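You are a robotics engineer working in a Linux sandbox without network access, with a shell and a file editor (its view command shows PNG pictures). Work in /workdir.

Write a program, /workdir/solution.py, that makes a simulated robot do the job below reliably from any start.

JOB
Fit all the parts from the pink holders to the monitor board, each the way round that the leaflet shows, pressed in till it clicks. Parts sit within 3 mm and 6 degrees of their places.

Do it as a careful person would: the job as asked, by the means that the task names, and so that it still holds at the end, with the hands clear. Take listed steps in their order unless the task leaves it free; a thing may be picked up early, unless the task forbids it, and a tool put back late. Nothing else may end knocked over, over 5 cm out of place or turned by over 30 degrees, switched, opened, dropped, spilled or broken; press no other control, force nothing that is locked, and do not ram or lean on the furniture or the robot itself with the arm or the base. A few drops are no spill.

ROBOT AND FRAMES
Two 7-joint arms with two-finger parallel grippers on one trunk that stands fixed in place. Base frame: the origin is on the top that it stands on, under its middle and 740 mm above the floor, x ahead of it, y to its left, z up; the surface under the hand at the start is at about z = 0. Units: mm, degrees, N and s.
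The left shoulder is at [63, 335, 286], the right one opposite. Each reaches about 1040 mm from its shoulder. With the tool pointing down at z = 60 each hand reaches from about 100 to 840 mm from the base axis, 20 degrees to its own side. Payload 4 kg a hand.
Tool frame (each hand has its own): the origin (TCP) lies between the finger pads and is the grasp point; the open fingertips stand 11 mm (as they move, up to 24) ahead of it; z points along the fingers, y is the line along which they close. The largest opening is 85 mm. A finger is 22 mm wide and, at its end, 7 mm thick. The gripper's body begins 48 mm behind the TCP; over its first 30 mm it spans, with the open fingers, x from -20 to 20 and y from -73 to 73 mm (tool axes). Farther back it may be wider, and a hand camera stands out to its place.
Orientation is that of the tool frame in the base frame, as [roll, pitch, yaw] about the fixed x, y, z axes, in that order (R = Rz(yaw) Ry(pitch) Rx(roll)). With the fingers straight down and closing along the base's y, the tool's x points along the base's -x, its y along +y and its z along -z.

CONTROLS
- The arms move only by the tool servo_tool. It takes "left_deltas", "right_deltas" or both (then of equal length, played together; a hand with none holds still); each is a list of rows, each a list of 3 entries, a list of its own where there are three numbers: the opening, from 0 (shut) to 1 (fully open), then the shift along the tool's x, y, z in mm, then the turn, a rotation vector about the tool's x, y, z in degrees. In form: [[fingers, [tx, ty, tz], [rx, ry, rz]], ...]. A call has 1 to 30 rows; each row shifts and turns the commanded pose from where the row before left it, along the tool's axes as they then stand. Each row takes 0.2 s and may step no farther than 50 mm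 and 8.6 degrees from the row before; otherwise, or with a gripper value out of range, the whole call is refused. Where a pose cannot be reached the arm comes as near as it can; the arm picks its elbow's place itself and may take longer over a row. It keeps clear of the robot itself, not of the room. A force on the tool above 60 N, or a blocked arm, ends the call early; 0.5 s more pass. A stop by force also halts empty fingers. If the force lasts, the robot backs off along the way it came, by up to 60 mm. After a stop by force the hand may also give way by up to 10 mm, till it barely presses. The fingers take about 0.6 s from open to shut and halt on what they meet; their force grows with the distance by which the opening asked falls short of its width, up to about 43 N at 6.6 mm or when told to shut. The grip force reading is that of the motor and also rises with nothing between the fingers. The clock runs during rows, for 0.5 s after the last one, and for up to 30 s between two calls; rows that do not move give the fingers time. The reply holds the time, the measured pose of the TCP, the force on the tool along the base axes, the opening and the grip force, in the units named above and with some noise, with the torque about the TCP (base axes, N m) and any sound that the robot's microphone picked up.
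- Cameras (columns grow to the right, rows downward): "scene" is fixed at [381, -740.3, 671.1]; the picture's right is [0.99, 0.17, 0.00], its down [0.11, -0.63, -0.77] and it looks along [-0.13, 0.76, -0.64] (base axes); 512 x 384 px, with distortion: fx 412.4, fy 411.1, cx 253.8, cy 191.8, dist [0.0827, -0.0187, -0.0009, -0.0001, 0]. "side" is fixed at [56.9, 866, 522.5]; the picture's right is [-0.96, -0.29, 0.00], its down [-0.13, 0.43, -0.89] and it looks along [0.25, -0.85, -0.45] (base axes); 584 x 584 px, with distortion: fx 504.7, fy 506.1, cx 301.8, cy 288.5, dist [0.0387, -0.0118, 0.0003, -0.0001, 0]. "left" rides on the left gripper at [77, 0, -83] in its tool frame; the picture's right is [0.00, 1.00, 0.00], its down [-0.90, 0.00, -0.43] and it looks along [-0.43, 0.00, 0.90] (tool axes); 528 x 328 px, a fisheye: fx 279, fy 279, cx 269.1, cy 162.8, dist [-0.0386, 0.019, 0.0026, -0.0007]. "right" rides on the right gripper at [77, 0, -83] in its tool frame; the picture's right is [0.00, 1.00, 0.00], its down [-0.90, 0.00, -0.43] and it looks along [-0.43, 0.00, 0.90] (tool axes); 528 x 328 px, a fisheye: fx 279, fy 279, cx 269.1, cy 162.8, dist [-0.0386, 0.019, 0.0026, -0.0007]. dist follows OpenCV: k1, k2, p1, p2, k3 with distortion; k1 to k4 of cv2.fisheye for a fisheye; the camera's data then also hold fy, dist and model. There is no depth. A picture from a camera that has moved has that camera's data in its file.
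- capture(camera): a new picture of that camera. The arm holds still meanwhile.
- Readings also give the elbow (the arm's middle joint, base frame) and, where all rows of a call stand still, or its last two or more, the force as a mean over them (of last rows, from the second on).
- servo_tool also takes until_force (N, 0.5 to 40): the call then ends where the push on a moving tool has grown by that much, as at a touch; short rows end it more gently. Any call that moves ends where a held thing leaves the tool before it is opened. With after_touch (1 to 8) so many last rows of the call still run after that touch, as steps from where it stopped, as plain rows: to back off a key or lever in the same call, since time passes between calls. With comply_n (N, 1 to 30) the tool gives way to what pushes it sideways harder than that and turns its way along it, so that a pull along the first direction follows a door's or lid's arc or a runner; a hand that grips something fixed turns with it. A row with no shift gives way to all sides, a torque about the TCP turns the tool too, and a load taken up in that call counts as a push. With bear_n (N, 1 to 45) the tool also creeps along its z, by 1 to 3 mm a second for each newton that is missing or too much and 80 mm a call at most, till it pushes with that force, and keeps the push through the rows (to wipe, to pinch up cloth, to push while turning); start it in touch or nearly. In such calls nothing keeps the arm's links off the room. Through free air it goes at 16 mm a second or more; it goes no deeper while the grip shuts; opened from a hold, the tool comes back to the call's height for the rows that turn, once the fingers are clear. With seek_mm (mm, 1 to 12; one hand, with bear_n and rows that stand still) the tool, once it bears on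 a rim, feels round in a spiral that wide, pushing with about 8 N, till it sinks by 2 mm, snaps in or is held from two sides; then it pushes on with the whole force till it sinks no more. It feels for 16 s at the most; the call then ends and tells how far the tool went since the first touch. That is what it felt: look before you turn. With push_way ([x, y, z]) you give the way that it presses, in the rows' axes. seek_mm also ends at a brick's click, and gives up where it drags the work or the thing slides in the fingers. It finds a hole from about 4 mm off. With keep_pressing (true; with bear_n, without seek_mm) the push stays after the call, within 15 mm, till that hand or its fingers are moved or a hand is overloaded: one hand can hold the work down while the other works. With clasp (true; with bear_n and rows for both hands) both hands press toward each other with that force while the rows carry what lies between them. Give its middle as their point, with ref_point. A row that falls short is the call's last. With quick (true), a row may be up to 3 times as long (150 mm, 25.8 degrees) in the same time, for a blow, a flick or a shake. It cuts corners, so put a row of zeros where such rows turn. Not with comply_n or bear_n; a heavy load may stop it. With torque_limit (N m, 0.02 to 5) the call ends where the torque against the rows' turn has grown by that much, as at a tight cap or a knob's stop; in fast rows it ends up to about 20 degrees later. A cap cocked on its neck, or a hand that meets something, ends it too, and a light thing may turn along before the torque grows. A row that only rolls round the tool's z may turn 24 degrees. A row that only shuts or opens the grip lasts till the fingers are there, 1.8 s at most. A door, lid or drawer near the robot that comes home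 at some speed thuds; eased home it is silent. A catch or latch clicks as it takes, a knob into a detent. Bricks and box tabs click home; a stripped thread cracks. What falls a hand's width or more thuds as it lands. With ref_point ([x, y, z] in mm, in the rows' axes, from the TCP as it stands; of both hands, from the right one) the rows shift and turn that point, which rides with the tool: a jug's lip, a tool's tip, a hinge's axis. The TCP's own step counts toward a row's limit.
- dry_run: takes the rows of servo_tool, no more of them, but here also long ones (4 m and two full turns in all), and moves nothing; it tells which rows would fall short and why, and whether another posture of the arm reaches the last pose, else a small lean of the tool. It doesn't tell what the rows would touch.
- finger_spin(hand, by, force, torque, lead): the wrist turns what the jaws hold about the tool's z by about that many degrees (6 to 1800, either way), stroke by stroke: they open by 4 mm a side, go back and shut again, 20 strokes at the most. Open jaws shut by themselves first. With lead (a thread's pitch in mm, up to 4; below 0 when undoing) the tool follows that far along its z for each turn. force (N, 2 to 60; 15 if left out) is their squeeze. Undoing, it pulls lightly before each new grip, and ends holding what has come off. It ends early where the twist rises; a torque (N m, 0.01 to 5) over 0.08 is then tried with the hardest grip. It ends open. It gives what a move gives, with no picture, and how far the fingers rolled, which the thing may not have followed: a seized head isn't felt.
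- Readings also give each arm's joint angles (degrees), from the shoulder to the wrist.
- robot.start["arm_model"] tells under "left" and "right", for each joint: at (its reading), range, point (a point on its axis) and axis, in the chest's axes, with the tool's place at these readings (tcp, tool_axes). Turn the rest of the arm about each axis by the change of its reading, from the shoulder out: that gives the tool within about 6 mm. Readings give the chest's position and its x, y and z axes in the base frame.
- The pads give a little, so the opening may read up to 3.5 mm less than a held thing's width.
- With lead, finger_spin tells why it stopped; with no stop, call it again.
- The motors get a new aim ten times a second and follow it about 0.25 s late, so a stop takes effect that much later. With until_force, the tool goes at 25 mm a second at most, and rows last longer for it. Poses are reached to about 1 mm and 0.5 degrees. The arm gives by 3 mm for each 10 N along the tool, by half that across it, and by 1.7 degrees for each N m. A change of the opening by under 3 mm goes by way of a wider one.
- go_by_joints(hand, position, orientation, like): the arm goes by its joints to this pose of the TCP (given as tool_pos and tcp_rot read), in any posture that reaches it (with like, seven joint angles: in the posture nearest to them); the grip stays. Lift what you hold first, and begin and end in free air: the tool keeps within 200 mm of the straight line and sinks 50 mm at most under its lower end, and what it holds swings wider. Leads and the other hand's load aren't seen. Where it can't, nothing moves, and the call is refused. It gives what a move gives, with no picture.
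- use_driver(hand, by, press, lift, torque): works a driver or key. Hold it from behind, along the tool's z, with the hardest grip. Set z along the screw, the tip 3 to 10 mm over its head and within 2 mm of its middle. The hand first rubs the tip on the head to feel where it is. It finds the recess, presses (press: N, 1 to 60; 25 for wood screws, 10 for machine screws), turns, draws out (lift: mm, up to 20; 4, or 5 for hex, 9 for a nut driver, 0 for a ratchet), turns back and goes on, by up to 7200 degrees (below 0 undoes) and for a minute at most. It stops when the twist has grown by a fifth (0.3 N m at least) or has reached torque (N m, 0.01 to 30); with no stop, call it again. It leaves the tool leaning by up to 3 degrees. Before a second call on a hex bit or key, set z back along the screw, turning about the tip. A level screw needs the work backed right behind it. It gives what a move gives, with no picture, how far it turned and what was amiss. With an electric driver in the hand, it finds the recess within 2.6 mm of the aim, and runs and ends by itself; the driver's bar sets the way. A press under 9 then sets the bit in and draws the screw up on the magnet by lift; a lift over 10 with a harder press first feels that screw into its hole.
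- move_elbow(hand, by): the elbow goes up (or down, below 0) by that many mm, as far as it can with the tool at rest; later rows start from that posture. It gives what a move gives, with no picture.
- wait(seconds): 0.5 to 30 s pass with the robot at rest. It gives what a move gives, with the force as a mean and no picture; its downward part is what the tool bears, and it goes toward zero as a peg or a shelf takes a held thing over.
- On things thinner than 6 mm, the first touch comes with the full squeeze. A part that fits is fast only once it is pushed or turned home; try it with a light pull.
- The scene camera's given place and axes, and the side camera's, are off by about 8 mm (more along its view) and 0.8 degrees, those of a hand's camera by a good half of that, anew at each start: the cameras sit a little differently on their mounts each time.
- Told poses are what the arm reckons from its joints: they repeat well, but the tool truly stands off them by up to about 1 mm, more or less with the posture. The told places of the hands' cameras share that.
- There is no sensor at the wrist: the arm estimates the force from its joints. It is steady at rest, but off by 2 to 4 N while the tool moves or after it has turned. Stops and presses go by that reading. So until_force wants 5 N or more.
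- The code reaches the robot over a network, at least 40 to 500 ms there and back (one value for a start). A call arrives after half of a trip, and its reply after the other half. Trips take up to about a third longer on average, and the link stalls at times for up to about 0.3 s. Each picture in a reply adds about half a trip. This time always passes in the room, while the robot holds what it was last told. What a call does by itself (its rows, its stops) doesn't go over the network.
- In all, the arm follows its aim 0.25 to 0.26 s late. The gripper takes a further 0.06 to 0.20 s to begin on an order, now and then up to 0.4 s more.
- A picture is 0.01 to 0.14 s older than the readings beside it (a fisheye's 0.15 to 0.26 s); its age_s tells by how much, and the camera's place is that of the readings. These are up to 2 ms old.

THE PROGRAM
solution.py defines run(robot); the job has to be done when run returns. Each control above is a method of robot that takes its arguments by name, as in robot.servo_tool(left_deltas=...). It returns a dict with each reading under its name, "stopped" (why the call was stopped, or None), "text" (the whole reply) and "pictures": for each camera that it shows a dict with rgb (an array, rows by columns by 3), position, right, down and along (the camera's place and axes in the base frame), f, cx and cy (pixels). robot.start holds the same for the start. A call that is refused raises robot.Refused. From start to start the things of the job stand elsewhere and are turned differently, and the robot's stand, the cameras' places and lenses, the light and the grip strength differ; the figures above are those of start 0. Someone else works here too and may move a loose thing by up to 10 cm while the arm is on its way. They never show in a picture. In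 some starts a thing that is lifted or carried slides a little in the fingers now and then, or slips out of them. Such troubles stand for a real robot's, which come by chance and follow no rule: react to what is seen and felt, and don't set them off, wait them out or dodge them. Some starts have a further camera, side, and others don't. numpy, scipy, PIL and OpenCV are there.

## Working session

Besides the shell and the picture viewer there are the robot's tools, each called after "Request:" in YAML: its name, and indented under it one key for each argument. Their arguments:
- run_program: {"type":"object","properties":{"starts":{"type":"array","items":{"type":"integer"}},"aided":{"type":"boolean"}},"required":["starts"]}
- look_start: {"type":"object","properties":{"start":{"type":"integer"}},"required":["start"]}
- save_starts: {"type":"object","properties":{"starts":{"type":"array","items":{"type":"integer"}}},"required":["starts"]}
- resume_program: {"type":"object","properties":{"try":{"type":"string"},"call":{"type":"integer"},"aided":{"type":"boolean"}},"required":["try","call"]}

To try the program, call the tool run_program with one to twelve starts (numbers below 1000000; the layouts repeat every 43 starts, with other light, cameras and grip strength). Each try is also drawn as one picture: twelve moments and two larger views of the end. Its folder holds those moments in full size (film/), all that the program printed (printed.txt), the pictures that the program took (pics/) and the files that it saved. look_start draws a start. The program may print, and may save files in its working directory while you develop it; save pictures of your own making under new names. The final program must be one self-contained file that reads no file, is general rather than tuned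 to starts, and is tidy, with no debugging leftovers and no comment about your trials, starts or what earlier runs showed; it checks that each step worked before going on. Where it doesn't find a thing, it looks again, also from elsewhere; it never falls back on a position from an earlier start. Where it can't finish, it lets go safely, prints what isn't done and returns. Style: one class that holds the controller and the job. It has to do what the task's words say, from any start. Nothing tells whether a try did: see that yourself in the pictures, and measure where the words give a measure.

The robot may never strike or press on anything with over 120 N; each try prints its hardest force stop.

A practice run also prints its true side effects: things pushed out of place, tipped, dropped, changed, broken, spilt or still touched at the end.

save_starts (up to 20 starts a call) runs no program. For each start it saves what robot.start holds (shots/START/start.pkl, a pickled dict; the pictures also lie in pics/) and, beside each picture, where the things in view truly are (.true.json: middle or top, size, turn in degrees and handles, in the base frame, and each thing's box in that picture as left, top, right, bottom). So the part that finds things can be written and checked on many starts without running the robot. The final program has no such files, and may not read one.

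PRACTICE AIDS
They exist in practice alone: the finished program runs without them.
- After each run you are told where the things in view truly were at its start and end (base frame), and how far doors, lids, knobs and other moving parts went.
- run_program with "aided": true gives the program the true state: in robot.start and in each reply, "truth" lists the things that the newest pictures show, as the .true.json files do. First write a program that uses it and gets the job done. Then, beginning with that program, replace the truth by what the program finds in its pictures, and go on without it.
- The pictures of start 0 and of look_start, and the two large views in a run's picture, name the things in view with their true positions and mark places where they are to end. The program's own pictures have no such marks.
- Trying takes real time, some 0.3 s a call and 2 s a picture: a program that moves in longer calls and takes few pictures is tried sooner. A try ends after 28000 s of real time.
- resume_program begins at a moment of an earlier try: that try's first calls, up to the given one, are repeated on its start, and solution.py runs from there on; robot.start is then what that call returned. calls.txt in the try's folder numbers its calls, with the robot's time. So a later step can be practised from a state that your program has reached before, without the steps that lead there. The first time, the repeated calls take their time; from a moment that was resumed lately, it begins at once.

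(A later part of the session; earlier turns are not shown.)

```bash
cd /workdir && cat src/d_vision.py
```

```text
# ---------------------------------------------------------------- pictures

def project(view, points):
    local = (points - view.pose[:3, 3]) @ view.pose[:3, :3]
    radius = np.hypot(local[..., 0], local[..., 1]) + 1e-9
    angle = np.arctan2(radius, local[..., 2])
    bent = angle * np.polyval([*view.dist[::-1], 1], angle * angle)
    return local[..., :2] * (bent / radius)[..., None] * view.focal + view.centre


def rays_of(view, pixels):
    offset = (pixels - view.centre) / view.focal
    bent = np.linalg.norm(offset, axis=-1, keepdims=True) + 1e-9
    angle = bent
    for _ in range(4):
        angle = bent / np.polyval([*view.dist[::-1], 1], angle * angle)
    return np.concatenate([offset / bent * np.sin(angle), np.cos(angle)], -1) @ view.pose[:3, :3].T


def sample(image, pixels, order=cv2.INTER_LINEAR):
    """The image's values at a 2D array of pixel positions; zero outside."""
    return cv2.remap(image, pixels.astype(np.float32), None, order)


def first_met(view, rays, things):
    """How far each ray goes till it meets the camera's own fingers or a (shape, pose) thing, and what material."""
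    nearest, material = np.full(len(rays), np.inf), np.zeros(len(rays), int)
    for shape, place in [view.fingers, *things]:
        eye, local = apply(inverse(place), view.pose[:3, 3]), rays @ place[:3, :3]
        passing = np.linalg.norm(np.cross(local, shape.centre - eye), axis=1)
        chosen = np.flatnonzero(passing < np.linalg.norm(shape.size) / 2)
        if len(chosen):
            distance, face = cast(shape, eye, local[chosen])
            nearer = distance < nearest[chosen]
            nearest[chosen[nearer]], material[chosen[nearer]] = distance[nearer], shape.material[face[nearer] // 3]
    return nearest, material


def colour_bins(rgb):
    """Sorts colours by brightness and by two colour differences, most finely near grey."""
    root = np.sqrt(np.clip(rgb, 0, 290) + 6)
    level = root.mean(-1)
    tint = np.clip(24 + 7.5 * np.arcsinh(np.diff(root) / level[..., None] / 0.15), 0, 47).astype(int)
    return (level.astype(int) * 48 + tint[..., 0]) * 48 + tint[..., 1]


@lru_cache(None)
def densities():
    """For each material, how likely each colour bin is under the room's light and shade."""
    random, count, rows = np.random.default_rng(0), 60000, []
    for colour, darkest, gloss in MATERIALS.values():
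        lit = colour * random.uniform(darkest, 1.25, (count, 1)) * random.normal(1, 0.02 + gloss / 800, (count, 3))
        bins = colour_bins(lit + random.exponential(1, (count, 1)) * gloss + random.normal(0, 2, (count, 3)))
        counts = np.bincount(bins, minlength=18 * 48 * 48).reshape(18, 48, 48)
        rows.append(ndimage.gaussian_filter(counts / count, 0.7).ravel())
    return np.array(rows, np.float32)


def belief(own, other):
    """From -1 (surely the other density's colour) to 1 (surely its own)."""
    return (own - other) / (own + other + 2e-5)


def table_colour(rgb):
    """The colour of the lit table in a picture, or None where too little of it shows."""
    pixels = rgb[::3, ::3].reshape(-1, 3).astype(float) + 1
    red, blue = pixels[:, 0] / pixels[:, 1], pixels[:, 2] / pixels[:, 1]
    pixels = pixels[(red > 0.62) & (red < 0.92) & (blue > 1.02) & (blue < 1.3) & (pixels[:, 1] > 55)]
    if len(pixels) < 500:
        return None
    return np.median(pixels / pixels[:, 1:2], 0) * np.percentile(pixels[:, 1], 70)


# ---------------------------------------------------------------- fitting a model's edges

LEVEL = 5, 5, 0.01, 0.01, 0.01, 10


def find_edges(view, shape, place, reach, things=(), step=1.5):
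    """Looks across each visible edge of the placed shape, up to reach pixels, for the edge in the picture.

    Gives the edges' points, their offsets in pixels, the offsets' change per mm of shift, and their strengths.
    """
    eye = view.pose[:3, 3]
    local_eye = apply(inverse(place), eye)
    points, along = outline(shape, local_eye, step)
    points, along = apply(place, points), along @ place[:3, :3].T
    pixels = project(view, points)
    tangent = project(view, points + 0.1 * along) - pixels
    across = unit(tangent[:, ::-1] * [1, -1])
    distance = np.linalg.norm(points - eye, axis=1)
    rays = rays_of(view, pixels[:, None] + np.array([-2.2, -0.4, 0.4, 2.2])[:, None] * across[:, None]).reshape(-1, 3)
    face = cast(shape, local_eye, rays @ place[:3, :3])[1].reshape(-1, 4)
    material = np.where(face < 0, -1, shape.material[face // 3])
    keep = cast(shape, local_eye, unit(points - eye) @ place[:3, :3])[0] > distance - 0.08
    crease = (face[:, 1] % 3 != face[:, 2] % 3) & (face[:, 0] == face[:, 1]) & (face[:, 2] == face[:, 3])
    keep &= (material[:, 1] != material[:, 2]) | crease
    keep &= first_met(view, rays, things)[0].reshape(-1, 4).min(1) > distance - 2
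    keep &= np.linalg.norm(tangent, axis=1) * distance > 0.03 * view.focal[0]
    keep &= (pixels > 6).all(1) & (pixels < np.array(view.rgb.shape[1::-1]) - 7).all(1)
    points, pixels, across, material = points[keep], pixels[keep], across[keep], material[keep]
    if not len(points):
        return points, np.zeros(0), points, np.zeros(0)
    steps = np.arange(-reach - 0.75, reach + 0.76, 0.25)
    profile = sample(view.smooth, pixels[:, None] + steps[:, None] * across[:, None], cv2.INTER_CUBIC)
    change = profile[:, 4:] - profile[:, :-4]
    strength = np.linalg.norm(change, axis=2)
    colours = np.sqrt([colour for colour, _, _ in MATERIALS.values()])
    expected = unit(colours[material[:, 2]] - colours[material[:, 1]])
    known = (material[:, 1:3] >= 0).all(1) & (material[:, 1] != material[:, 2])
    known &= (material[:, 1:3] != SILVER).all(1)
    strength *= np.where(known[:, None], np.clip((unit(change) * expected[:, None]).sum(2) + 0.5, 0.1, 1), 1)
    steps, rows = steps[2:-2], np.arange(len(points))
    peaks = (strength[:, 1:-1] >= strength[:, :-2]) & (strength[:, 1:-1] >= strength[:, 2:])
    best = 1 + (strength[:, 1:-1] * peaks * (1 - 0.5 * (steps[1:-1] / reach) ** 2)).argmax(1)
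    before, peak, after = (strength[rows, best + k] for k in (-1, 0, 1))
    offset = steps[best] + 0.125 * np.clip((before - after) / (before - 2 * peak + after - 1e-9), -1, 1)
    slope = np.stack([((project(view, points + 0.1 * axis) - pixels) * across).sum(1) * 10 for axis in np.eye(3)], 1)
    return points, offset, slope, np.clip(peak * peaks[rows, best - 1] / 0.7 - 0.2, 0, 1)


def robust_solve(matrix, wanted, weight, scale, spread, so_far):
    """Least squares that shrugs off rows beyond the scale; so_far + result is held near zero by the spread."""
    result, prior = np.zeros(len(spread)), 1 / np.asarray(spread, float) ** 2
    for _ in range(8):
        weighted = matrix.T * weight / (1 + ((matrix @ result - wanted) / scale) ** 2)
        result = np.linalg.solve(weighted @ matrix + np.diag(prior), weighted @ wanted - prior * so_far)
    return result


def fit_edges(views, shape, place, spread, reaches=(2.5, 2, 1.5), things=(), step=1.5, axes=np.eye(3)):
    """Refines a pose, and tells what share of the model's edges then lies on edges of the pictures.

    The spread says how far the pose may shift along and turn about the axes. With several views each may
    be a little out of place, as the arm's true pose depends on its posture.
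    """
    frame = np.kron(np.eye(2), axes)
    spread = np.r_[spread, np.full(3 * len(views), 0.25 if len(views) > 1 else 1e-3)]
    total, share = np.zeros(len(spread)), 0.0
    for reach in reaches:
        pivot, rows, wanted, weight = apply(place, shape.centre), [], [], []
        for index, view in enumerate(views):
            own = slice(6 + 3 * index, 9 + 3 * index)
            points, offset, slope, strength = find_edges(view, shape, pose(total[own]) @ place, reach, things, step)
            rows.append(np.c_[np.c_[slope, np.radians(np.cross(points - pivot, slope))] @ frame,
                              np.zeros((len(points), 3 * len(views)))])
            rows[-1][:, own] = slope
            wanted.append(offset)
            weight.append(strength)
        rows, wanted, weight = np.vstack(rows), np.concatenate(wanted), np.concatenate(weight)
        change = robust_solve(rows, wanted, weight, reach / 3, spread, total)
        total += change
        place = pose(pivot + axes @ change[:3], axes @ change[3:6]) @ pose(-pivot) @ place
        share = (weight * np.exp(-((rows @ change - wanted) / 0.7) ** 2)).sum() / (len(weight) + 10)
    return place, share


# ---------------------------------------------------------------- searching for a part's pose

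@lru_cache(None)
def surface(kind, step):
    """A part's surface points, and from which of 300 directions no other bit of the part hides each."""
    shape = model(kind)
    result = skin(shape, step * math.sqrt(shape.area) / 20)
    result.directions = sphere(300).astype(np.float32)
    rays = result.directions[:, None] + np.zeros_like(result.normals)
    rays += result.normals * np.maximum(0, 0.1 - (rays * result.normals).sum(2, keepdims=True))
    origins = (result.points + 0.05 * result.normals + np.zeros_like(rays)).reshape(-1, 3)
    result.shown = np.isinf(cast(shape, origins, rays.reshape(-1, 3))[0]).reshape(300, -1) * result.area
    return result


def beliefs(view, points, materials, things):
    """For a grid of points, the belief that each material shows there and not what is known to lie behind.

    The table's layer stands for the holders too. Also tells which of the points the view can see.
    """
    offsets, pixels = points - view.pose[:3, 3], project(view, points)
    nearest, behind = (found.reshape(points.shape[:2]) for found in first_met(view, unit(offsets).reshape(-1, 3), things))
    seen = sample(np.ones(view.rgb.shape[:2], np.float32), pixels) > 0.99
    seen &= ndimage.minimum_filter(nearest, 3) > np.linalg.norm(offsets, axis=2) - 3
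    bins, density = colour_bins(sample(view.rgb, pixels, cv2.INTER_CUBIC)), densities()
    bare = background = density[list({TABLE, PINK} - materials)].max(0)[bins]
    for shift in ((0, 0), (0, 2), (0, -2), (2, 0), (-2, 0)):
        background = np.maximum(background, density[np.roll(behind, shift, (0, 1)), bins])
    layers = np.zeros((len(NAMES), *bins.shape), np.float32)
    layers[TABLE] = seen & (belief(bare, density[WHITE][bins]) > 0.6)
    for index in materials:
        others = density[list(materials - {index})].sum(0)
        layers[index] = seen * belief(density[index][bins], np.maximum(background, 0.3 * others[bins]))
    return layers, seen


def make_patch(view, kind, place, things):
    """The beliefs in a part's materials over a square cut from a view, looking straight at a place."""
    shape, eye = model(kind), view.pose[:3, 3]
    along, scale = unit(place - eye), math.dist(place, eye) / view.focal[0]
    right = unit(np.cross(view.pose[:3, 1], along))
    axes = np.array([right, np.cross(along, right), along])
    half = int((np.linalg.norm(shape.size) / 2 + 16) / scale)
    grid = np.dstack(np.meshgrid(*[np.arange(-half, half + 1)] * 2))
    layers, seen = beliefs(view, place + scale * grid @ axes[:2], set(shape.material), things)
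    lens = np.array([[view.focal[0], 0, half], [0, view.focal[0], half], [0, 0, 1]])
    return SimpleNamespace(eye=eye, lens=lens @ np.c_[axes, -axes @ eye], layers=layers - np.float32(0.15) * seen)


def colour_scores(patches, kind, places, step):
    """For each pose, over how much of the part its colours agree with the patches, less where they don't."""
    shape, points = model(kind), surface(kind, step)
    corners = np.c_[points.points, np.ones(len(points.points))].T.astype(np.float32)
    shiny = points.material == SILVER
    score = np.zeros(len(places))
    for patch in patches:
        size = patch.layers.shape[1]
        toward = unit(np.einsum('ni,nij->nj', patch.eye - apply(places, shape.centre), places[:, :3, :3]))
        toward = toward.astype(np.float32)
        weight = np.maximum(0, toward @ points.normals.T) * points.shown[(toward @ points.directions.T).argmax(1)]
        weight[:, shiny] *= np.clip(2 * places[:, 2, :3] @ points.normals[shiny].T, 0.1, 1)
        u, v, depth = np.swapaxes((patch.lens @ places).astype(np.float32), 0, 1) @ corners
        v = np.clip(v / depth, 0, size - 1) + (points.material * size).astype(np.float32)
        score += (weight * cv2.remap(patch.layers.reshape(-1, size), u / depth, v, cv2.INTER_LINEAR)).sum(1)
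    return score / len(patches) / shape.area


def climb(score, places, pivot, spread, rounds, axes=np.eye(3), count=30):
    """Improves each pose by random trials that narrow round the best of them."""
    random = np.random.default_rng(0)
    for width in np.geomspace(1, 0.2, rounds):
        twists = random.normal(size=(len(places) * count, 6)) * spread * width @ np.kron(np.eye(2), axes).T
        twists[::count] = 0
        trials = np.repeat(places, count, 0)
        centres = apply(trials, pivot)
        trials[:, :3, :3] = Rotation.from_rotvec(twists[:, 3:], degrees=True).as_matrix() @ trials[:, :3, :3]
        trials[:, :3, 3] = centres + twists[:, :3] - trials[:, :3, :3] @ pivot
        scores = score(trials).reshape(-1, count)
        places = trials[np.arange(len(places)) * count + scores.argmax(1)]
    return places, scores.max(1)


def distinct(kind, places, scores, count):
    """The best few poses that look clearly different."""
    places, chosen = places[np.argsort(-scores)], []
    while len(places) and len(chosen) < count:
        chosen.append(places[0])
        agreeing = (places[:, :3, :3] * places[0, :3, :3]).sum(1)
        along = 1 if kind in ROUND else np.abs(agreeing[:, 0]) if kind in EITHER_WAY else agreeing[:, 0]
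        places = places[np.minimum(agreeing[:, 2], along) < 0.92]
    return np.array(chosen)


def turns_with(ups):
    """Orientations that point each of these directions of a part up, at every 15 degrees about the vertical."""
    angles = [(spin, -math.atan2(math.hypot(x, y), z), -math.atan2(y, x)) for x, y, z in ups for spin in np.arange(24) * np.pi / 12]
    turns = np.tile(np.eye(4), (len(angles), 1, 1))
    turns[:, :3, :3] = Rotation.from_euler('ZYZ', angles).as_matrix()
    return turns


@lru_cache(None)
def hull(kind):
    points = shell(SHAPES[kind], 6)
    return points[ConvexHull(points).vertices]


@lru_cache(None)
def resting_turns(kind):
    """The orientations in which a part can rest on a flat surface."""
    planes, centre, ups = ConvexHull(hull(kind)).equations, model(kind).centre, [np.array([0, 0, 1])]
    for normal, offset in zip(planes[:, :3], planes[:, 3]):
        foot = centre - (normal @ centre + offset) * normal
        if (planes @ [*foot, 1]).max() < 0.3 and (ups @ -normal).max() < 0.99:
            ups.append(-normal)
    return turns_with(ups)


def lowest(kind, places):
    return (places[..., 2, :3] @ hull(kind).T).min(-1) + places[..., 2, 3]


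def search_pose(views, kind, near, floors, things, leaning):
    """The part that best explains the views near a place, whichever way up; a good fit has a quality near 1.

    It rests at one of the heights given as floors or, where leaning is allowed, anyhow between them.
    """
    shape = model(kind)
    patches = [make_patch(view, kind, near, things) for view in views]

    def scorer(step, slack):
        def score(trials):
            low = lowest(kind, trials)
            astray = np.maximum(0, np.maximum(min(floors) - low, low - max(floors)) - slack)
            return colour_scores(patches, kind, trials, step) - 0.03 * astray
        return score

    coarse, fine = scorer(3.2, 4), scorer(1.2, 1)
    places = resting_turns(kind).copy()
    places[:, :2, 3] = near[:2] - places[:, :2, :3] @ shape.centre
    places[:, 2, 3] = -lowest(kind, places)
    shifts = np.array([pose(shift) for shift in itertools.product(*[np.linspace(-9, 9, 5)] * 2, floors)])
    scores = np.array([coarse(shift @ places) for shift in shifts])
    places = distinct(kind, shifts[scores.argmax(0)] @ places, scores.max(0), 30)
    places, scores = climb(coarse, places, shape.centre, (2, 2, 0, 0, 0, 7), 4)
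    places, scores = climb(fine, distinct(kind, places, scores, 10), shape.centre, (1, 1, 0, 0, 0, 4), 4)
    finalists = [(place, LEVEL, 0.06) for place in distinct(kind, places, scores, 5)]
    if leaning:
        centre, places = apply(places[scores.argmax()], shape.centre), turns_with(sphere(110))
        places[:, :3, 3] = centre - places[:, :3, :3] @ shape.centre
        places = np.vstack([distinct(kind, places, coarse(places), 30), [place for place, _, _ in finalists]])
        places, scores = climb(coarse, places, shape.centre, (2, 2, 2, 7, 7, 7), 6)
        places, scores = climb(fine, distinct(kind, places, scores, 6), shape.centre, (0.8, 0.8, 0.8, 4, 4, 4), 8)
        places = [*distinct(kind, places, scores, 4), finalists[0][0]]
        finalists += [(place, (5, 5, 5, 15, 15, 15), 0) for place in places]
    results = []
    for place, spread, bonus in finalists:
        place, share = fit_edges(views, shape, place, spread, things=things)
        results.append(SimpleNamespace(kind=kind, place=place, quality=fine(place[None])[0] + share + bonus, edges=share))
    return max(results, key=lambda part: part.quality)


def track(views, kind, place, spread, things, axes=np.eye(3)):
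    """The part that best explains the views close to a pose where it is expected."""
    shape = model(kind)
    patches = [make_patch(view, kind, apply(place, shape.centre), things) for view in views]
    found = climb(lambda trials: colour_scores(patches, kind, trials, 1.2), np.array([place] * 3), shape.centre, spread, 7, axes)
    results = []
    for start, bonus in ((place, 0.08), (found[0][found[1].argmax()], 0)):
        fitted, share = fit_edges(views, shape, start, spread, (3, 2, 1.5), things, axes=axes)
        quality = colour_scores(patches, kind, fitted[None], 1.2)[0] + share + bonus
        results.append(SimpleNamespace(kind=kind, place=fitted, quality=quality, edges=share))
    return max(results, key=lambda part: part.quality)


def spin_to_pins(views, place):
    """A held buzzer's pose, turned about its axis till the model's pins lie on the pins in the views."""
    def support(trial):
        found = [find_edges(view, model('pins'), trial, 1.5, [(body(SHAPES['buzzer'][:1]), trial)], 0.7) for view in views]
        return sum((strength * np.exp(-(offset / 0.8) ** 2)).sum() for _, offset, _, strength in found)

    scores = ndimage.gaussian_filter1d([support(place @ yawed(angle)) for angle in range(0, 180, 2)], 1.5, mode='wrap')
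    return place @ yawed(2 * scores.argmax())
```

```bash
cd /workdir && cat src/f_plan.py
```

```text
# ---------------------------------------------------------------- routes

TRAVEL_FLOOR = 62
ARM_GIRTH = 52 * np.array([(1, 0, 0), (-1, 0, 0), (0, 1, 0), (0, -1, 0), (0, 0, -1)])
# From roomy to tight: margin beside the fingers, opening beyond the part's width, and the cost of so little room.
FITS = (3, 14, 0), (2, 8, 0.25), (1, 4, 1.2)


def room_among(things):
    """Height maps of the things: as they are, for gripping beside them, and for travelling over them."""
    heights = height_map(things)
    return SimpleNamespace(heights=heights, nearby=ndimage.maximum_filter(heights, 81),
                           gripping=[widened(heights, margin) for margin, _, _ in FITS],
                           travel=np.maximum(widened(heights, 6) + 6, TRAVEL_FLOOR))


def arm_is_clear(arm, room):
    return clearance(room.travel, (arm[:, :, None] + ARM_GIRTH).reshape(len(arm), -1, 3)) > 0


def clear_postures(hand, tool, room):
    joints, costs = postures(hand, tool)
    clear = arm_is_clear(arm_at(hand, joints)[1], room) if len(joints) else []
    return joints[clear], costs[clear]


def lifted(tool, points, room):
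    """The tool's pose raised till its points are free to travel."""
    return pose((0, 0, max(0, 5 - clearance(room.travel, apply(tool, points))))) @ tool


def joint_gap(first, second):
    return np.abs(first - second).max(-1)


def postures_over(hand, above, below, room):
    """The postures at the upper pose from which the hand can go straight to the lower one, with their costs."""
    (joints, costs), (lower, lower_costs) = clear_postures(hand, above, room), clear_postures(hand, below, room)
    onward = np.where(joint_gap(joints[:, None], lower) < 30, lower_costs, np.inf).min(1, initial=np.inf)
    costs = np.maximum(costs, onward)
    order = np.argsort(costs)[:np.isfinite(costs).sum()]
    return joints[order], costs[order]


def hop_is_clear(hand, first, second, points, room):
    """Whether the arm may go from one (joints, tool pose) to another with all joints turning evenly."""
    tools, arm = arm_at(hand, np.linspace(first[0], second[0], int(joint_gap(first[0], second[0]) / 1.5) + 3))
    path = tools[:, :3, 3]
    path += np.linspace(first[1][:3, 3] - path[0], 0, len(path))
    if path[:, 2].min() < path[[0, -1], 2].min() - 35:
        return False
    if np.linalg.norm(path - np.linspace(path[0], path[-1], len(path)), axis=1).max() > 175:
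        return False
    return arm_is_clear(arm, room)[2:].all() and clearance(room.travel, apply(tools[1:], points)).min() > 0


def plan_route(hand, start, goal, below, points, room, refused):
    """The (joints, tool pose) stops on a short, low and clear way from the start to the goal pose, or None."""
    ends, end_costs = postures_over(hand, goal, below, room)
    chosen = []
    for index, joints in enumerate(ends):
        if len(chosen) < 6 and all(joint_gap(joints, ends[other]) > 30 for other in chosen):
            chosen.append(index)
    if not chosen:
        return None
    ends = ends[chosen]
    stops, tolls = [start] + [(joints, goal) for joints in ends], [0, *(60 * end_costs[chosen])]
    wanted = [(start[0], start[1])] + [(joints, goal) for joints in ends[:3]]
    for end, share in itertools.product(ends[:3], (0.25, 0.5, 0.75)):
        joints = start[0] + share * (end - start[0])
        wanted.append((joints, lifted(arm_at(hand, joints)[0][0], points, room)))
    wanted += [(like, yawed(yaw, (x, y * SIDES[hand], 130)) @ DOWN) for like in (start[0], ends[0])
               for x, y in ((300, 130), (330, 400)) for yaw in range(0, 360, 90)]
    for (like, tool), rise in itertools.product(wanted, (15, 70, 180)):
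        tool = pose((0, 0, rise)) @ tool
        joints, costs = clear_postures(hand, tool, room)
        if len(joints) and tool[2, 3] < 520:
            stops.append((joints[(joint_gap(joints, like) + 10 * costs).argmin()], tool))
            tolls.append(30 + max(0, tool[2, 3] - max(start[1][2, 3], goal[2, 3])))
    joints = np.array([stop[0] for stop in stops])
    still_to_go = (joint_gap(joints[:, None], ends) + tolls[1:len(ends) + 1]).min(1)
    still_to_go[1:len(ends) + 1] = 0
    queue, reached = [(0, 0, [0])], set()
    while queue:
        _, cost, route = heapq.heappop(queue)
        last = route[-1]
        if last in reached or len(route) == 2 and any(joint_gap(joints[last], other) < 8 for other in refused):
            continue
        if last and not hop_is_clear(hand, stops[route[-2]], stops[last], points, room):
            continue
        if 1 <= last <= len(ends):
            return [stops[index] for index in route[1:]]
        reached.add(last)
        for index, total in enumerate(cost + joint_gap(joints, joints[last]) + tolls):
            if index not in reached:
                heapq.heappush(queue, (total + still_to_go[index], total, route + [index]))
    return None


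def plan_views(hand, joints, point, room, things, turn):
    """Three tool poses from which a hand's camera sees a point from different sides, and their cost."""
    options, outward = [], unit((point - shoulder(hand)) * (1, 1, 0))
    for yaw, aside, lean in itertools.product(range(0, 360, 30), (-80, -40, 0, 40, 80), (0, 22)):
        tool = pose(turn=lean * np.cross((0, 0, 1), outward)) @ yawed(yaw + turn) @ DOWN
        sight = tool[:3, :3] @ yawed(aside)[:3, :3] @ (-0.5, 0, 0.866)
        tool[:3, 3] = point - 195 * sight - tool[:3, :3] @ CAMERA
        rise = lifted(tool, hand_points(FULL_OPENING, 12), room)[2, 3] - tool[2, 3]
        tool[2, 3] += rise
        eye = apply(tool, CAMERA)
        hidden = any(cast(shape, apply(inverse(place), eye), unit(point - eye)[None] @ place[:3, :3])[0][0]
                     < math.dist(point, eye) - 25 for shape, place in things)
        reachable, costs = clear_postures(hand, tool, room) if rise < 50 and not hidden else ([], [])
        if len(reachable):
            cost = 0.3 * costs[0] + rise / 30 + lean / 40 + (abs(sight[2] + 0.84) / 0.12) ** 2
            options.append((tool, reachable[0], cost, unit(sight * (1, 1, 0))))
    if len(options) < 3:
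        return [], np.inf
    tools, stances, costs, sides = (np.array(column) for column in zip(*options))
    chosen, total = [], 0
    for _ in range(3):
        costs_now = costs + joint_gap(stances, joints) / 120
        index = costs_now.argmin()
        chosen.append(tools[index])
        total, joints = total + costs_now[index], stances[index]
        costs = costs + 3 * np.maximum(0, sides @ sides[index]) ** 2 + 0.3 * (1 + sides @ sides[index])
    return chosen, total


# ---------------------------------------------------------------- grips

def symmetry(kind):
    return 24 if kind in ROUND else 2 if kind in EITHER_WAY else 1


@lru_cache(None)
def grips(kind):
    """The ways to hold a part, grouped by how the tool is turned in the part's frame.

    A group's shifts lead, in the tool's axes, from the part's centre to the TCP. A grip costs little where
    the pads touch a wide patch, well inside their edges and over the part's axis.
    """
    shape, groups = model(kind), []
    points, step = shell(shape.solids, 1) - shape.centre, 1 if min(shape.size) < 6 else 1.5
    for heading, lean in itertools.product(range(0, 360 // symmetry(kind), 90), np.arange(-180, 180, 7.5)):
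        tool = yawed(heading, shape.centre) @ pose(turn=(0, lean, 0)) @ DOWN
        local = points @ tool[:3, :3]
        width = 2 * local[:, 1].max()
        face = local[local[:, 1] > width / 2 - 0.25] * (1, 0, 1)
        face = face[np.linspace(0, len(face) - 1, min(len(face), 157)).astype(int)]
        reach, first = min(np.abs(face[:, 0]).max() + 9, 22), face[:, 2].min() - tip(width)
        shifts = np.array(list(itertools.product(spaced(-reach, reach, 1.3 * step), [0], first + np.arange(1, 28, step))))
        pad = face - shifts[:, None]
        inside = np.minimum(11 - np.abs(pad[..., 0]), tip(width) - pad[..., 2])
        weight = np.clip(inside / 1.5, 1e-9, 1)
        weight /= weight.sum(1, keepdims=True)
        middle = weight @ face
        spread = np.sqrt(np.maximum(0, weight @ (face ** 2).sum(1) - (middle ** 2).sum(1)))
        lever = np.linalg.norm((middle @ tool[:3, :3].T)[:, :2], axis=1)
        costs = (0.04 * np.maximum(0, 8 - inside.max(1)) ** 2 + 3 / (spread + 0.5) + 1.5 * (lever / (spread + 1)) ** 2
                 + 0.3 * ((middle - shifts)[:, 0] / 11) ** 2 + width / 80)
        keep = (inside.max(1) > 1.2) & (costs < 5) & (local[:, 2].min() - shifts[:, 2] > tip(width) - 48)
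        if keep.any():
            groups.append(SimpleNamespace(tool=tool, lean=lean, width=width, shifts=shifts[keep], costs=costs[keep]))
    return groups


def way_out(tool):
    """The direction nearest to straight up in which the open fingers slide off a part."""
    return unit((0, 0, 1) - tool[2, 1] * tool[:3, 1])


def opening_for(width, extra):
    return min(FULL_OPENING, math.ceil(width + extra))


def finger_room(tool, width, shifts, room):
    """For each shift of a tool pose, the cost of the room round the hand and the opening that fits there."""
    costs, openings, offsets = np.full(len(shifts), np.inf), np.zeros(len(shifts)), shifts @ tool[:3, :3].T
    steps = (0,) if abs(tool[2, 1]) < 0.1 else (0, 10, 25)
    for (_, extra, toll), heights in zip(FITS, room.gripping):
        opening = opening_for(width, extra)
        points = apply(tool, np.vstack([hand_points(opening, 4), shell(finger_solids(width)[:2], 4)]))
        points = np.vstack([points + step * way_out(tool) for step in steps])
        points = points[points[:, 2] + offsets[:, 2].min() < height_at(room.nearby, points) + 3]
        chosen = np.flatnonzero(np.isinf(costs) & (points[:, 2].min(initial=1e3) + offsets[:, 2] > 0.7))
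        gap = clearance(heights, points + offsets[chosen, None])
        costs[chosen] = np.where(gap > 0.7, toll + 0.1 * np.maximum(0, 2.5 - gap) ** 2, np.inf)
        openings[chosen] = opening
    return costs, openings


def pose_above(tool, points, room):
    """The pose from which the fingers come down on a part, and to which they go back."""
    above = tool
    for _ in range(3):
        above = pose(way_out(tool) * (lifted(above, points, room)[2, 3] - above[2, 3]) / way_out(tool)[2]) @ above
    return above


def hold_costs(tool, width, shifts, room):
    """By hand and shift, what it costs to come down to a tool pose and to go up again; and the openings."""
    tight, openings = finger_room(tool, width, shifts, room)
    awkward = np.full(len(SIDES), np.inf)
    if np.isfinite(tight).any():
        below = tool @ pose(np.median(shifts[tight < tight.min() + 1], 0))
        above = pose((0, 0, 20)) @ pose_above(below, hand_points(opening_for(width, 14), 12), room)
        if above[2, 3] - below[2, 3] < 150:
            awkward = [postures_over(hand, above, below, room)[1].min(initial=np.inf) for hand in SIDES]
    return tight + 0.3 * np.array(awkward)[:, None], openings


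def equivalent(place, count):
    return np.array([place @ yawed(angle) for angle in range(0, 360, 360 // count)])


def leaning_cost(tools, steepest, dislike):
    """The cost of a tool's tilt, and of the slant of the line along which its fingers close."""
    tilt, slant = np.degrees([np.arccos(np.clip(-tools[..., 2, 2], -1, 1)), np.arcsin(np.abs(tools[..., 2, 1]))])
    return np.where((tilt < steepest) & (slant < 35), (tilt / dislike) ** 2 + (slant / 20) ** 2, np.inf)


def site(kind, place, room, steepest, dislike):
    """What it costs to hold a part at a place with the tool tilted by no more than the steepest angle.

    The costs of a group of grips, by equivalent pose of the part, hand and shift, are worked out on demand.
    """
    groups, places = grips(kind), equivalent(place, symmetry(kind))
    tools = places @ np.array([group.tool for group in groups])[:, None]
    leaning = leaning_cost(tools, steepest, dislike)

    @lru_cache(None)
    def costs(index):
        group = groups[index]
        total = np.full((len(places), len(SIDES), len(group.shifts)), np.inf)
        openings = np.zeros((len(places), len(group.shifts)))
        for variant in np.flatnonzero(np.isfinite(leaning[index])):
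            total[variant], openings[variant] = hold_costs(tools[index, variant], group.width, group.shifts, room)
        return total + leaning[index, :, None, None], openings

    return SimpleNamespace(places=places, least=leaning.min(1), costs=costs)


def plan_grip(kind, source, target, tolls, limit=14):
    """The best grip that suits two sites, or None. The tolls are further costs by hand and group."""
    groups, best = grips(kind), None
    bounds = source.least + target.least + tolls.min(0) + [group.costs.min() for group in groups]
    for index in np.argsort(bounds):
        if bounds[index] + 0.3 > limit:
            break
        group, (taking, openings) = groups[index], source.costs(index)
        if np.isinf(taking).all():
            continue
        giving = target.costs(index)[0]
        total = taking.min(0) + giving.min(0) + group.costs + tolls[:, index, None]
        if total.min() < limit:
            limit, (side, shift) = total.min(), np.unravel_index(total.argmin(), total.shape)
            first, second = taking[:, side, shift].argmin(), giving[:, side, shift].argmin()
            best = SimpleNamespace(
                kind=kind, cost=limit, hand=list(SIDES)[side], key=(side, index), width=group.width,
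                tool=group.tool @ pose(group.shifts[shift]), opening=openings[first, shift],
                source=source.places[first], target=target.places[second])
    return best


def free_spots(bench, room, near, count):
    """Places on the bare bench with room all round, the roomiest and nearest first."""
    grid = bench_grid(2.5)
    space = 2.5 * ndimage.distance_transform_edt(np.pad(bench & (height_at(room.heights, grid) == 0), 1))[1:-1, 1:-1]
    score = np.minimum(space, 70) - 0.04 * np.linalg.norm(grid - near, axis=2) - 0.2 * np.maximum(0, 200 - grid[..., 0])
    spots = []
    for _ in range(count):
        spots.append(grid.reshape(-1, 3)[score.argmax()])
        score[np.linalg.norm(grid - spots[-1], axis=2) < 110] = -1e3
    return spots


def resting_places(kind, spots):
    """Poses in which a part could be put down at these spots, the upright ones first."""
    turns = resting_turns(kind)[::2]
    turns = turns[(turns[:, 2, 2] > -0.2) & ((turns[:, 2, 2] < 0.99) | (kind not in TOP_HEAVY))]
    turns = distinct(kind, turns, turns[:, 2, 2], 60)
    places = np.array([pose(spot - turn[:3, :3] @ model(kind).centre) @ turn for turn in turns for spot in spots])
    places[:, 2, 3] -= lowest(kind, places)
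    return places


def plan_detour(kind, source, seat, seat_tolls, tolls, places, room):
    """A grip that moves a part to one of the places: if it can be, to one from which a grip reaches the seat."""
    best, least, found = None, np.inf, 0
    for place in places:
        rest = site(kind, place, room, 63, 50)
        first = plan_grip(kind, source, rest, tolls)
        if first:
            second = plan_grip(kind, rest, seat, seat_tolls) if seat else first
            total = first.cost + 1.5 * (second.cost if second else 50)
            best, least = (first, total) if total < least else (best, least)
            found += second is not None
        if found == 6:
            break
    return best
```

```bash
cd /workdir && cat src/e_survey.py tools/tail.py tools/build.py
```

```text
# ---------------------------------------------------------------- maps of the bench

MAP_CORNER, MAP_SIZE = np.array([-150, -750]), np.array([950, 1500])


def height_map(things):
    """The height of the highest thing over each square mm of the bench."""
    heights = np.zeros(MAP_SIZE, np.float32)
    for shape, place in things:
        for solid in shape.solids:
            corners = apply(place, list(itertools.product(*zip(*solid[1:3]))))[:, :2] - MAP_CORNER
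            low, high = (np.clip(end, 0, MAP_SIZE).astype(int) for end in (corners.min(0), corners.max(0) + 1))
            area = heights[low[0]:high[0], low[1]:high[1]]
            cells = np.indices(area.shape).reshape(2, -1).T + low + MAP_CORNER + 0.5
            above = apply(inverse(place), np.c_[cells, np.full(len(cells), 2500)])
            depth = cast(body([solid]), above, np.broadcast_to(-place[2, :3], above.shape))[0]
            np.maximum(area, 2500 - depth.reshape(area.shape), out=area)
    return heights


def widened(heights, margin):
    return cv2.dilate(heights, cv2.getStructuringElement(cv2.MORPH_ELLIPSE, (2 * margin + 1,) * 2))


def height_at(heights, points):
    cells = np.clip(points[..., :2] - MAP_CORNER, 0, MAP_SIZE - 1).astype(int)
    return heights[cells[..., 0], cells[..., 1]]


def clearance(heights, points):
    """How far a set of points, or each of several sets, keeps above a height map."""
    return (points[..., 2] - height_at(heights, points)).min(-1, initial=1e3)


def bench_grid(step, height=0):
    """Points all over the bench; the height is a number or a map."""
    grid = np.dstack(np.meshgrid(np.arange(-20, 740, step), np.arange(-520, 600, step), indexing='ij')).astype(float)
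    return np.dstack([grid, height_at(height, grid) if np.ndim(height) else np.full(grid.shape[:2], height)])


def sharpness(view, points):
    """How many pixels of a view fall on a square mm of the bench at these points."""
    offsets = view.pose[:3, 3] - points
    return view.focal.prod() * offsets[..., 2] / np.linalg.norm(offsets, axis=-1) ** 3


def mosaic(views, grid, materials, things):
    """For each material, the share of the views that show it at each point of the grid."""
    total, weight = np.zeros((len(NAMES), *grid.shape[:2]), np.float32), np.full(grid.shape[:2], 0.05)
    for view in views:
        near = np.abs(grid - view.pose[:3, 3]).max(2) < 1.1 * view.pose[2, 3] + 50
        area = np.ix_(near.any(1), near.any(0))
        if near.any():
            layers, seen = beliefs(view, grid[area], materials, things)
            detail = sharpness(view, grid[area]) * seen
            weight[area] += detail
            for index in {TABLE, *materials}:
                total[index][area] += detail * np.maximum(layers[index], 0)
    return total / weight


def best_views(views, point, things, count=3):
    """The views that show a point in most detail."""
    def shows(view):
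        offset, pixel = point - view.pose[:3, 3], project(view, point)
        return (offset @ view.pose[:3, 2] > 0 and (pixel > 12).all() and (pixel < np.array(view.rgb.shape[1::-1]) - 12).all()
                and first_met(view, unit(offset)[None], things)[0][0] > np.linalg.norm(offset) - 20)
    return sorted(filter(shows, views), key=lambda view: -sharpness(view, point))[:count]


# ---------------------------------------------------------------- finding things

def match_slab(layer, step, inside, ring):
    """The pose, facing the robot, at which a rectangle best covers a layer and a ring round it does not.

    Both are given as (x from, x to, y from, y to). Also gives the difference in cover, at best 1.
    """
    reach = int(math.hypot(max(np.abs(ring[:2])), max(np.abs(ring[2:]))) / step) + 1
    cells = np.dstack(np.meshgrid(*[np.arange(-reach, reach + 1) * step] * 2, indexing='ij'))
    best = -1, None
    for yaw in np.arange(-135, -44, 1.5):
        x, y = np.moveaxis(cells @ yawed(yaw)[:2, :2], 2, 0)
        core, whole = (np.clip(np.minimum.reduce([x - a, b - x, y - c, d - y]) / step + 0.5, 0, 1)
                       for a, b, c, d in (inside, ring))
        kernel = core / core.sum() - (whole - core) / (whole - core).sum()
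        scores = cv2.filter2D(layer, -1, kernel, borderType=cv2.BORDER_CONSTANT)
        if scores.max() > best[0]:
            best = scores.max(), yawed(yaw, bench_grid(step).reshape(-1, 3)[scores.argmax()])
    return best[1], best[0]


def find_board(views):
    """The board's pose to a few mm, or None."""
    layer = mosaic(views, bench_grid(2.5, 15), {BOARD}, [(model('stand'), np.eye(4))])[BOARD]
    place, cover = match_slab(layer, 2.5, (-118, 118, -78, 78), (-138, 138, -98, 98))
    return place if cover > 0.3 else None


def find_holders(views, things):
    """The holders as (shape, pose) things; each is told from the other by its sockets."""
    grid = bench_grid(2.5, 5)
    layer, found = mosaic(views, grid, {PINK}, things)[PINK], []
    for _ in range(2):
        place, cover = match_slab(layer, 2.5, (-76, 76, -128, 128), (-90, 90, -142, 142))
        if cover > 0.3:
            layer[(np.abs(apply(inverse(place), grid)[..., :2]) < (80, 132)).all(2)] = 0
            near = best_views(views, place[:3, 3], things)
            fits = [(model(kind), *fit_edges(near, model(kind), place, LEVEL, (4, 3, 2, 1.5), things, 3))
                    for kind in ('wide holder', 'short holder')]
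            found.append(max(fits, key=lambda fit: fit[2])[:2])
    return found


def find_bench(bare):
    """Which points of the grid are on the bench, from the layer of where it shows."""
    labels = ndimage.label(ndimage.binary_opening(bare > 0.4, iterations=2))[0]
    return ndimage.grey_closing(ndimage.binary_fill_holes(labels == np.bincount(labels[labels > 0]).argmax()), 24)


def find_leaflet(views, bare, board):
    """The pose of the leaflet's sheet, from the patch beyond the board where it hides the bench; or None."""
    local = apply(inverse(board), bench_grid(2.5))
    layer = np.maximum(0, 1 - 2 * bare) * (local[..., 1] > 85) * (np.abs(local[..., 0]) < 440)
    place, cover = match_slab(layer, 2.5, (-210, 210, 0, 25), (-235, 235, -25, 25))
    if cover < 0.3:
        return None
    return fit_edges(views, model('sheet'), place @ pose(turn=(LEAFLET_SLOPE, 0, 0)), LEVEL, (4, 3, 2), step=4)[0]


def calibrate(views, board):
    """Corrects the places of one hand camera's views so that all show the same board.

    Gives the correction, the board's pose, and how many views showed the board.
    """
    corners, mount = np.array([(x, y, 20) for x in (-80, 80) for y in (-55, 55)]), np.eye(4)
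    for reaches in ((9, 7, 5, 3, 2, 1.5), (6, 4, 2, 1.5)):
        sightings = []
        for view in views:
            place, share = fit_edges([view], model('board'), board, (10, 10, 10, 1, 1, 3), reaches, step=2.5)
            if share > 0.38:
                weight = 200 / math.dist(view.pose[:3, 3], board[:3, 3])
                sightings.append((view.pose, apply(inverse(view.pose) @ place, corners), weight))

        def errors(x):
            wanted = apply(board @ yawed(x[8], (x[6], x[7], 0)), corners)
            return np.concatenate([x * np.r_[[0.05] * 3, [0.5] * 3, [0.02] * 3]] + [
                weight * (apply(eye @ pose(x[:3], x[3:6]), seen) - wanted).ravel() for eye, seen, weight in sightings])

        x = least_squares(errors, np.zeros(9), loss='cauchy').x
        mount, board = mount @ pose(x[:3], x[3:6]), board @ yawed(x[8], (x[6], x[7], 0))
        for view in views:
            view.pose = view.pose @ pose(x[:3], x[3:6])
    return mount, board, len(sightings)


def fit_part(views, kind, near, ground, things):
    """The part of this kind near a point, on the ground's height map or leaning on the things round it."""
    radius = np.linalg.norm(model(kind).size) / 2 + 3
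    around = height_at(ground, near + radius * np.linspace(0, 1, 12)[:, None, None] * sphere(100))
    levels, counts = np.unique(around.round(1), return_counts=True)
    floors = list(levels[np.argsort(-counts)[:3]])
    floors += [level - PIN_LENGTH for level in floors if level in SOCKET_TOPS]
    crowded = any(math.dist(place[:2, 3], near[:2]) < radius + shape.size.max() / 2 < 100 for shape, place in things)
    return search_pose(views, kind, near, floors, things, crowded or len(levels) > 1)


def likeness(views, kind, grid, bench, things):
    """How much each point of the grid looks like the middle of a blob in this kind's colours."""
    shape, points = model(kind), surface(kind, 1.2)
    shares = np.bincount(points.material, points.area, len(NAMES)) / points.area.sum()
    layers, cells = mosaic(views, grid, set(shape.material), things) * bench, math.sqrt(shape.area) / 2.5
    score = np.zeros(grid.shape[:2])
    for index in set(shape.material):
        inner, outer = (cv2.GaussianBlur(layers[index], (0, 0), cells * width) for width in (0.3, 0.9))
        score += np.minimum(2 * (inner - outer), shares[index])
    return cv2.GaussianBlur(score, (0, 0), 0.3 * cells)


def spot_part(views, kind, bench, ground, things, tries=5):
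    """Looks all over the views for a part that is not yet among the things; None where there is none."""
    size, floor = model(kind).size, cv2.blur(widened(ground, 8), (15, 15))
    grids = np.array([bench_grid(2.5, floor + rise) for rise in np.arange(min(size) / 2 + 2, size[2], 18)])
    score, best = np.array([likeness(views, kind, grid, bench, things) for grid in grids]), None
    for _ in range(tries):
        near, peak = grids.reshape(-1, 3)[score.argmax()], score.max()
        score[np.linalg.norm(grids[..., :2] - near[:2], axis=-1) < 10 + size.max() / 2] = 0
        chosen = best_views(views, near, things)
        if peak > 0.1 and chosen and (best is None or best.quality < 0.8):
            part = fit_part(chosen, kind, near, ground, things)
            if part.quality > (best.quality if best else 0.5):
                best = part
    return best


# ======== development harness
import pickle as _pk, time as _tm, builtins as _bi, os as _os, traceback as _tb, copy as _cp
np.set_printoptions(precision=1, suppress=True, linewidth=200)
_out = open('out.txt', 'w')
_S = SimpleNamespace(calls=0, log=[], events=[], job=None, truth={}, t0=_tm.time())
def dbg(*a):
    _bi.print(f'[{_S.calls}]', *a, file=_out, flush=True)
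def print(*a):
    dbg('!!', *a); _bi.print(f'[{_S.calls}]', *a)
_KIND={'cell sensing card':'card','display module':'display','purple controller module':'controller','silver knob':'knob','round black buzzer':'buzzer','red clock module':'clock','blue relay':'relay','red blade fuse':'red fuse','yellow blade fuse':'yellow fuse','orange terminal plug':'orange plug','green terminal plug':'green plug'}
class _Proxy:
    def __init__(s, r):
        s.r, s.start, s.Refused = r, r.start, r.Refused
    def __getattr__(s, name):
        def f(**k):
            _S.calls += 1
            try: rep = getattr(s.r, name)(**k)
            except s.r.Refused as e:
                _S.log.append((name, k, str(e))); dbg('REFUSED', name, str(e)[:200], k.get('position'), k.get('like')); raise
            _S.log.append((name, k, {a: b for a, b in rep.items() if a != 'text'}))
            if name == 'capture': _S.truth = rep.get('truth') or []
            h = k.get('hand') or next((h for h in SIDES if h + '_deltas' in k), None)
            if h:
                o = {a: (np.round(b, 2).tolist() if a == 'push_way' else b) for a, b in k.items() if a not in ('hand', 'position', 'orientation', 'like', h + '_deltas')}
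                extra = [str(b) for a, b in rep.items() if 'went since' in a or a == h + '_mean force']
                dbg('   ', name[:5], h[0], o or '', 't', rep['t'], rep[h + '_tool_pos'], 'F', rep[h + '_ft_force'], 'op', rep[h + '_opening'], rep[h + '_grasp_force'],
                    *extra, 'HEARD ' + rep['heard'] if 'heard' in rep else '', (rep['stopped'] or '')[11:90],
                    np.array(rep[h + '_joint angles']).round().astype(int) if name[0] == 'g' else '')
            elif 'heard' in rep: dbg('    HEARD', name, rep['heard'])
            return rep
        return f
def _desc(kind, T):
    c = apply(T, model(kind).centre); s = f"{c} yaw {math.degrees(math.atan2(T[1,0],T[0,0])):.1f} tilt {math.degrees(math.acos(np.clip(T[2,2],-1,1))):.0f}"
    ts = [t for t in _S.truth if _KIND.get(t['name']) == kind]
    if ts:
        t = min(ts, key=lambda t: math.dist(t['centre'], c)); s += f" | err {c - t['centre']} yaw {t['yaw']} tilt {t['tilt']}"
    return s
def _wrap(name, show):
    g = globals(); f = g[name]
    def w(*a, **k):
        t = _tm.time(); r = f(*a, **k); txt = show(r, *a)
        if txt: dbg('  ', name, txt, '%.1fs' % (_tm.time() - t))
        return r
    g[name] = w
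def _part(r, views, kind, *a):
    return f'{kind} none' if r is None else f'{kind} q {r.quality:.2f} e {r.edges:.2f} {_desc(kind, r.place)}'
_wrap('spot_part', _part); _wrap('fit_part', _part)
_wrap('track', lambda r, views, kind, place, *a: _part(r, views, kind) + f' moved {apply(inverse(place) @ r.place, model(kind).centre) - model(kind).centre} {rotation_of(inverse(place) @ r.place)}')
_wrap('calibrate', lambda r, *a: f'{r[0][:3,3]} {rotation_of(r[0])} board {r[1][:2,3]} n {r[2]}')
_wrap('spin_to_pins', lambda r, *a: _desc('buzzer', r))
def _wrapm(name, show, before=None):
    f = getattr(BoardAssembly, name)
    def w(self, *a, **k):
        if before: before(self, *a)
        t = _tm.time(); r = f(self, *a, **k); txt = show and show(self, r, *a)
        if txt: dbg('  ', name, txt, '%.1fs' % (_tm.time() - t))
        return r
    setattr(BoardAssembly, name, w)
def _tilt(T): return round(math.degrees(math.acos(np.clip(-T[2, 2], -1, 1))))
_wrapm('choose_grip', lambda s, r, *a: 'NONE' if r[0] is None else f"direct {r[1]} {r[0].hand} cost {r[0].cost:.1f} w {r[0].width:.0f} lean {grips(r[0].kind)[r[0].key[1]].lean} tilts {_tilt(r[0].source @ r[0].tool)} {_tilt(r[0].target @ r[0].tool)} open {r[0].opening} tip {apply(r[0].tool, [0, 0, tip(r[0].width)])} to {r[0].target[:3,3]}")
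_wrapm('refit_board', lambda s, r, *a: 'NONE' if r is None else f'{r[:3,3]} {rotation_of(yawed(90) @ r).round(2).tolist()}')
_wrapm('press', lambda s, r, T: f'{r} off {s.tool(s.held.hand)[:3,3] - T[:3,3]}', lambda s, T: dbg('   seated', T[:3, 3], 'off', s.tool(s.held.hand)[:3,3] - T[:3,3], rotation_of(s.tool(s.held.hand) @ inverse(T))))
_KEEP = 'openings parked mounts table_colours board bench leaflet held holders loose fitted surveys doubtful'.split()
def _state(s, *a):
    _S.events.append((_S.calls, _cp.deepcopy({k: getattr(s, k) for k in _KEEP})))
def _attempt(s, kind, *a):
    _state(s); dbg('=====', len(s.fitted), kind, 'real %.0f s' % (_tm.time() - _S.t0))
_wrapm('attempt', None, _attempt); _wrapm('insert', None, _state); _wrapm('pick_up', None, _state); _wrapm('aim', None, _state)
_wrapm('survey', lambda s, r: f'leaflet {s.leaflet[:2,3]} holders {[p[:2,3] for _, p in s.holders]} parts {len(s.loose)}')
def run(robot):
    job = _S.job = BoardAssembly(_Proxy(robot))
    _S.log.append(('start', {}, {a: b for a, b in robot.start.items() if a != 'pictures'}))
    if RESUME:
        events = _pk.load(open(f'/workdir/runs/{RESUME[0]}/log.pkl', 'rb'))[1]
        _S.calls, state = [e for e in events if e[0] == RESUME[1]][0]
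        job.__dict__.update(state); job.room = room_among(job.things())
    if STOP: del STEPS[STOP:]
    try: job.run()
    except Exception:
        dbg(_tb.format_exc()); raise
    finally:
        _state(job); dbg('real %.0f s' % (_tm.time() - _S.t0)); _pk.dump((_S.log, _S.events), open('log.pkl', 'wb'))
import sys,glob
s=''.join(open(f).read() for f in sorted(glob.glob('/workdir/src/[a-z]_*.py')))
if sys.argv[1]=='dev':
    s+=open('/workdir/tools/tail.py').read()
    o=dict(a.split('=') for a in sys.argv[2:])
    s+=f"RESUME={tuple([o['resume'].split(':')[0],int(o['resume'].split(':')[1])]) if 'resume' in o else None}\nSTOP={o.get('stop')}\n"
    if 'extra' in o: s+=open(o['extra']).read()
open('/workdir/solution.py','w').write(s); compile(s,'s','exec'); print(len(s.splitlines()),'lines')
```

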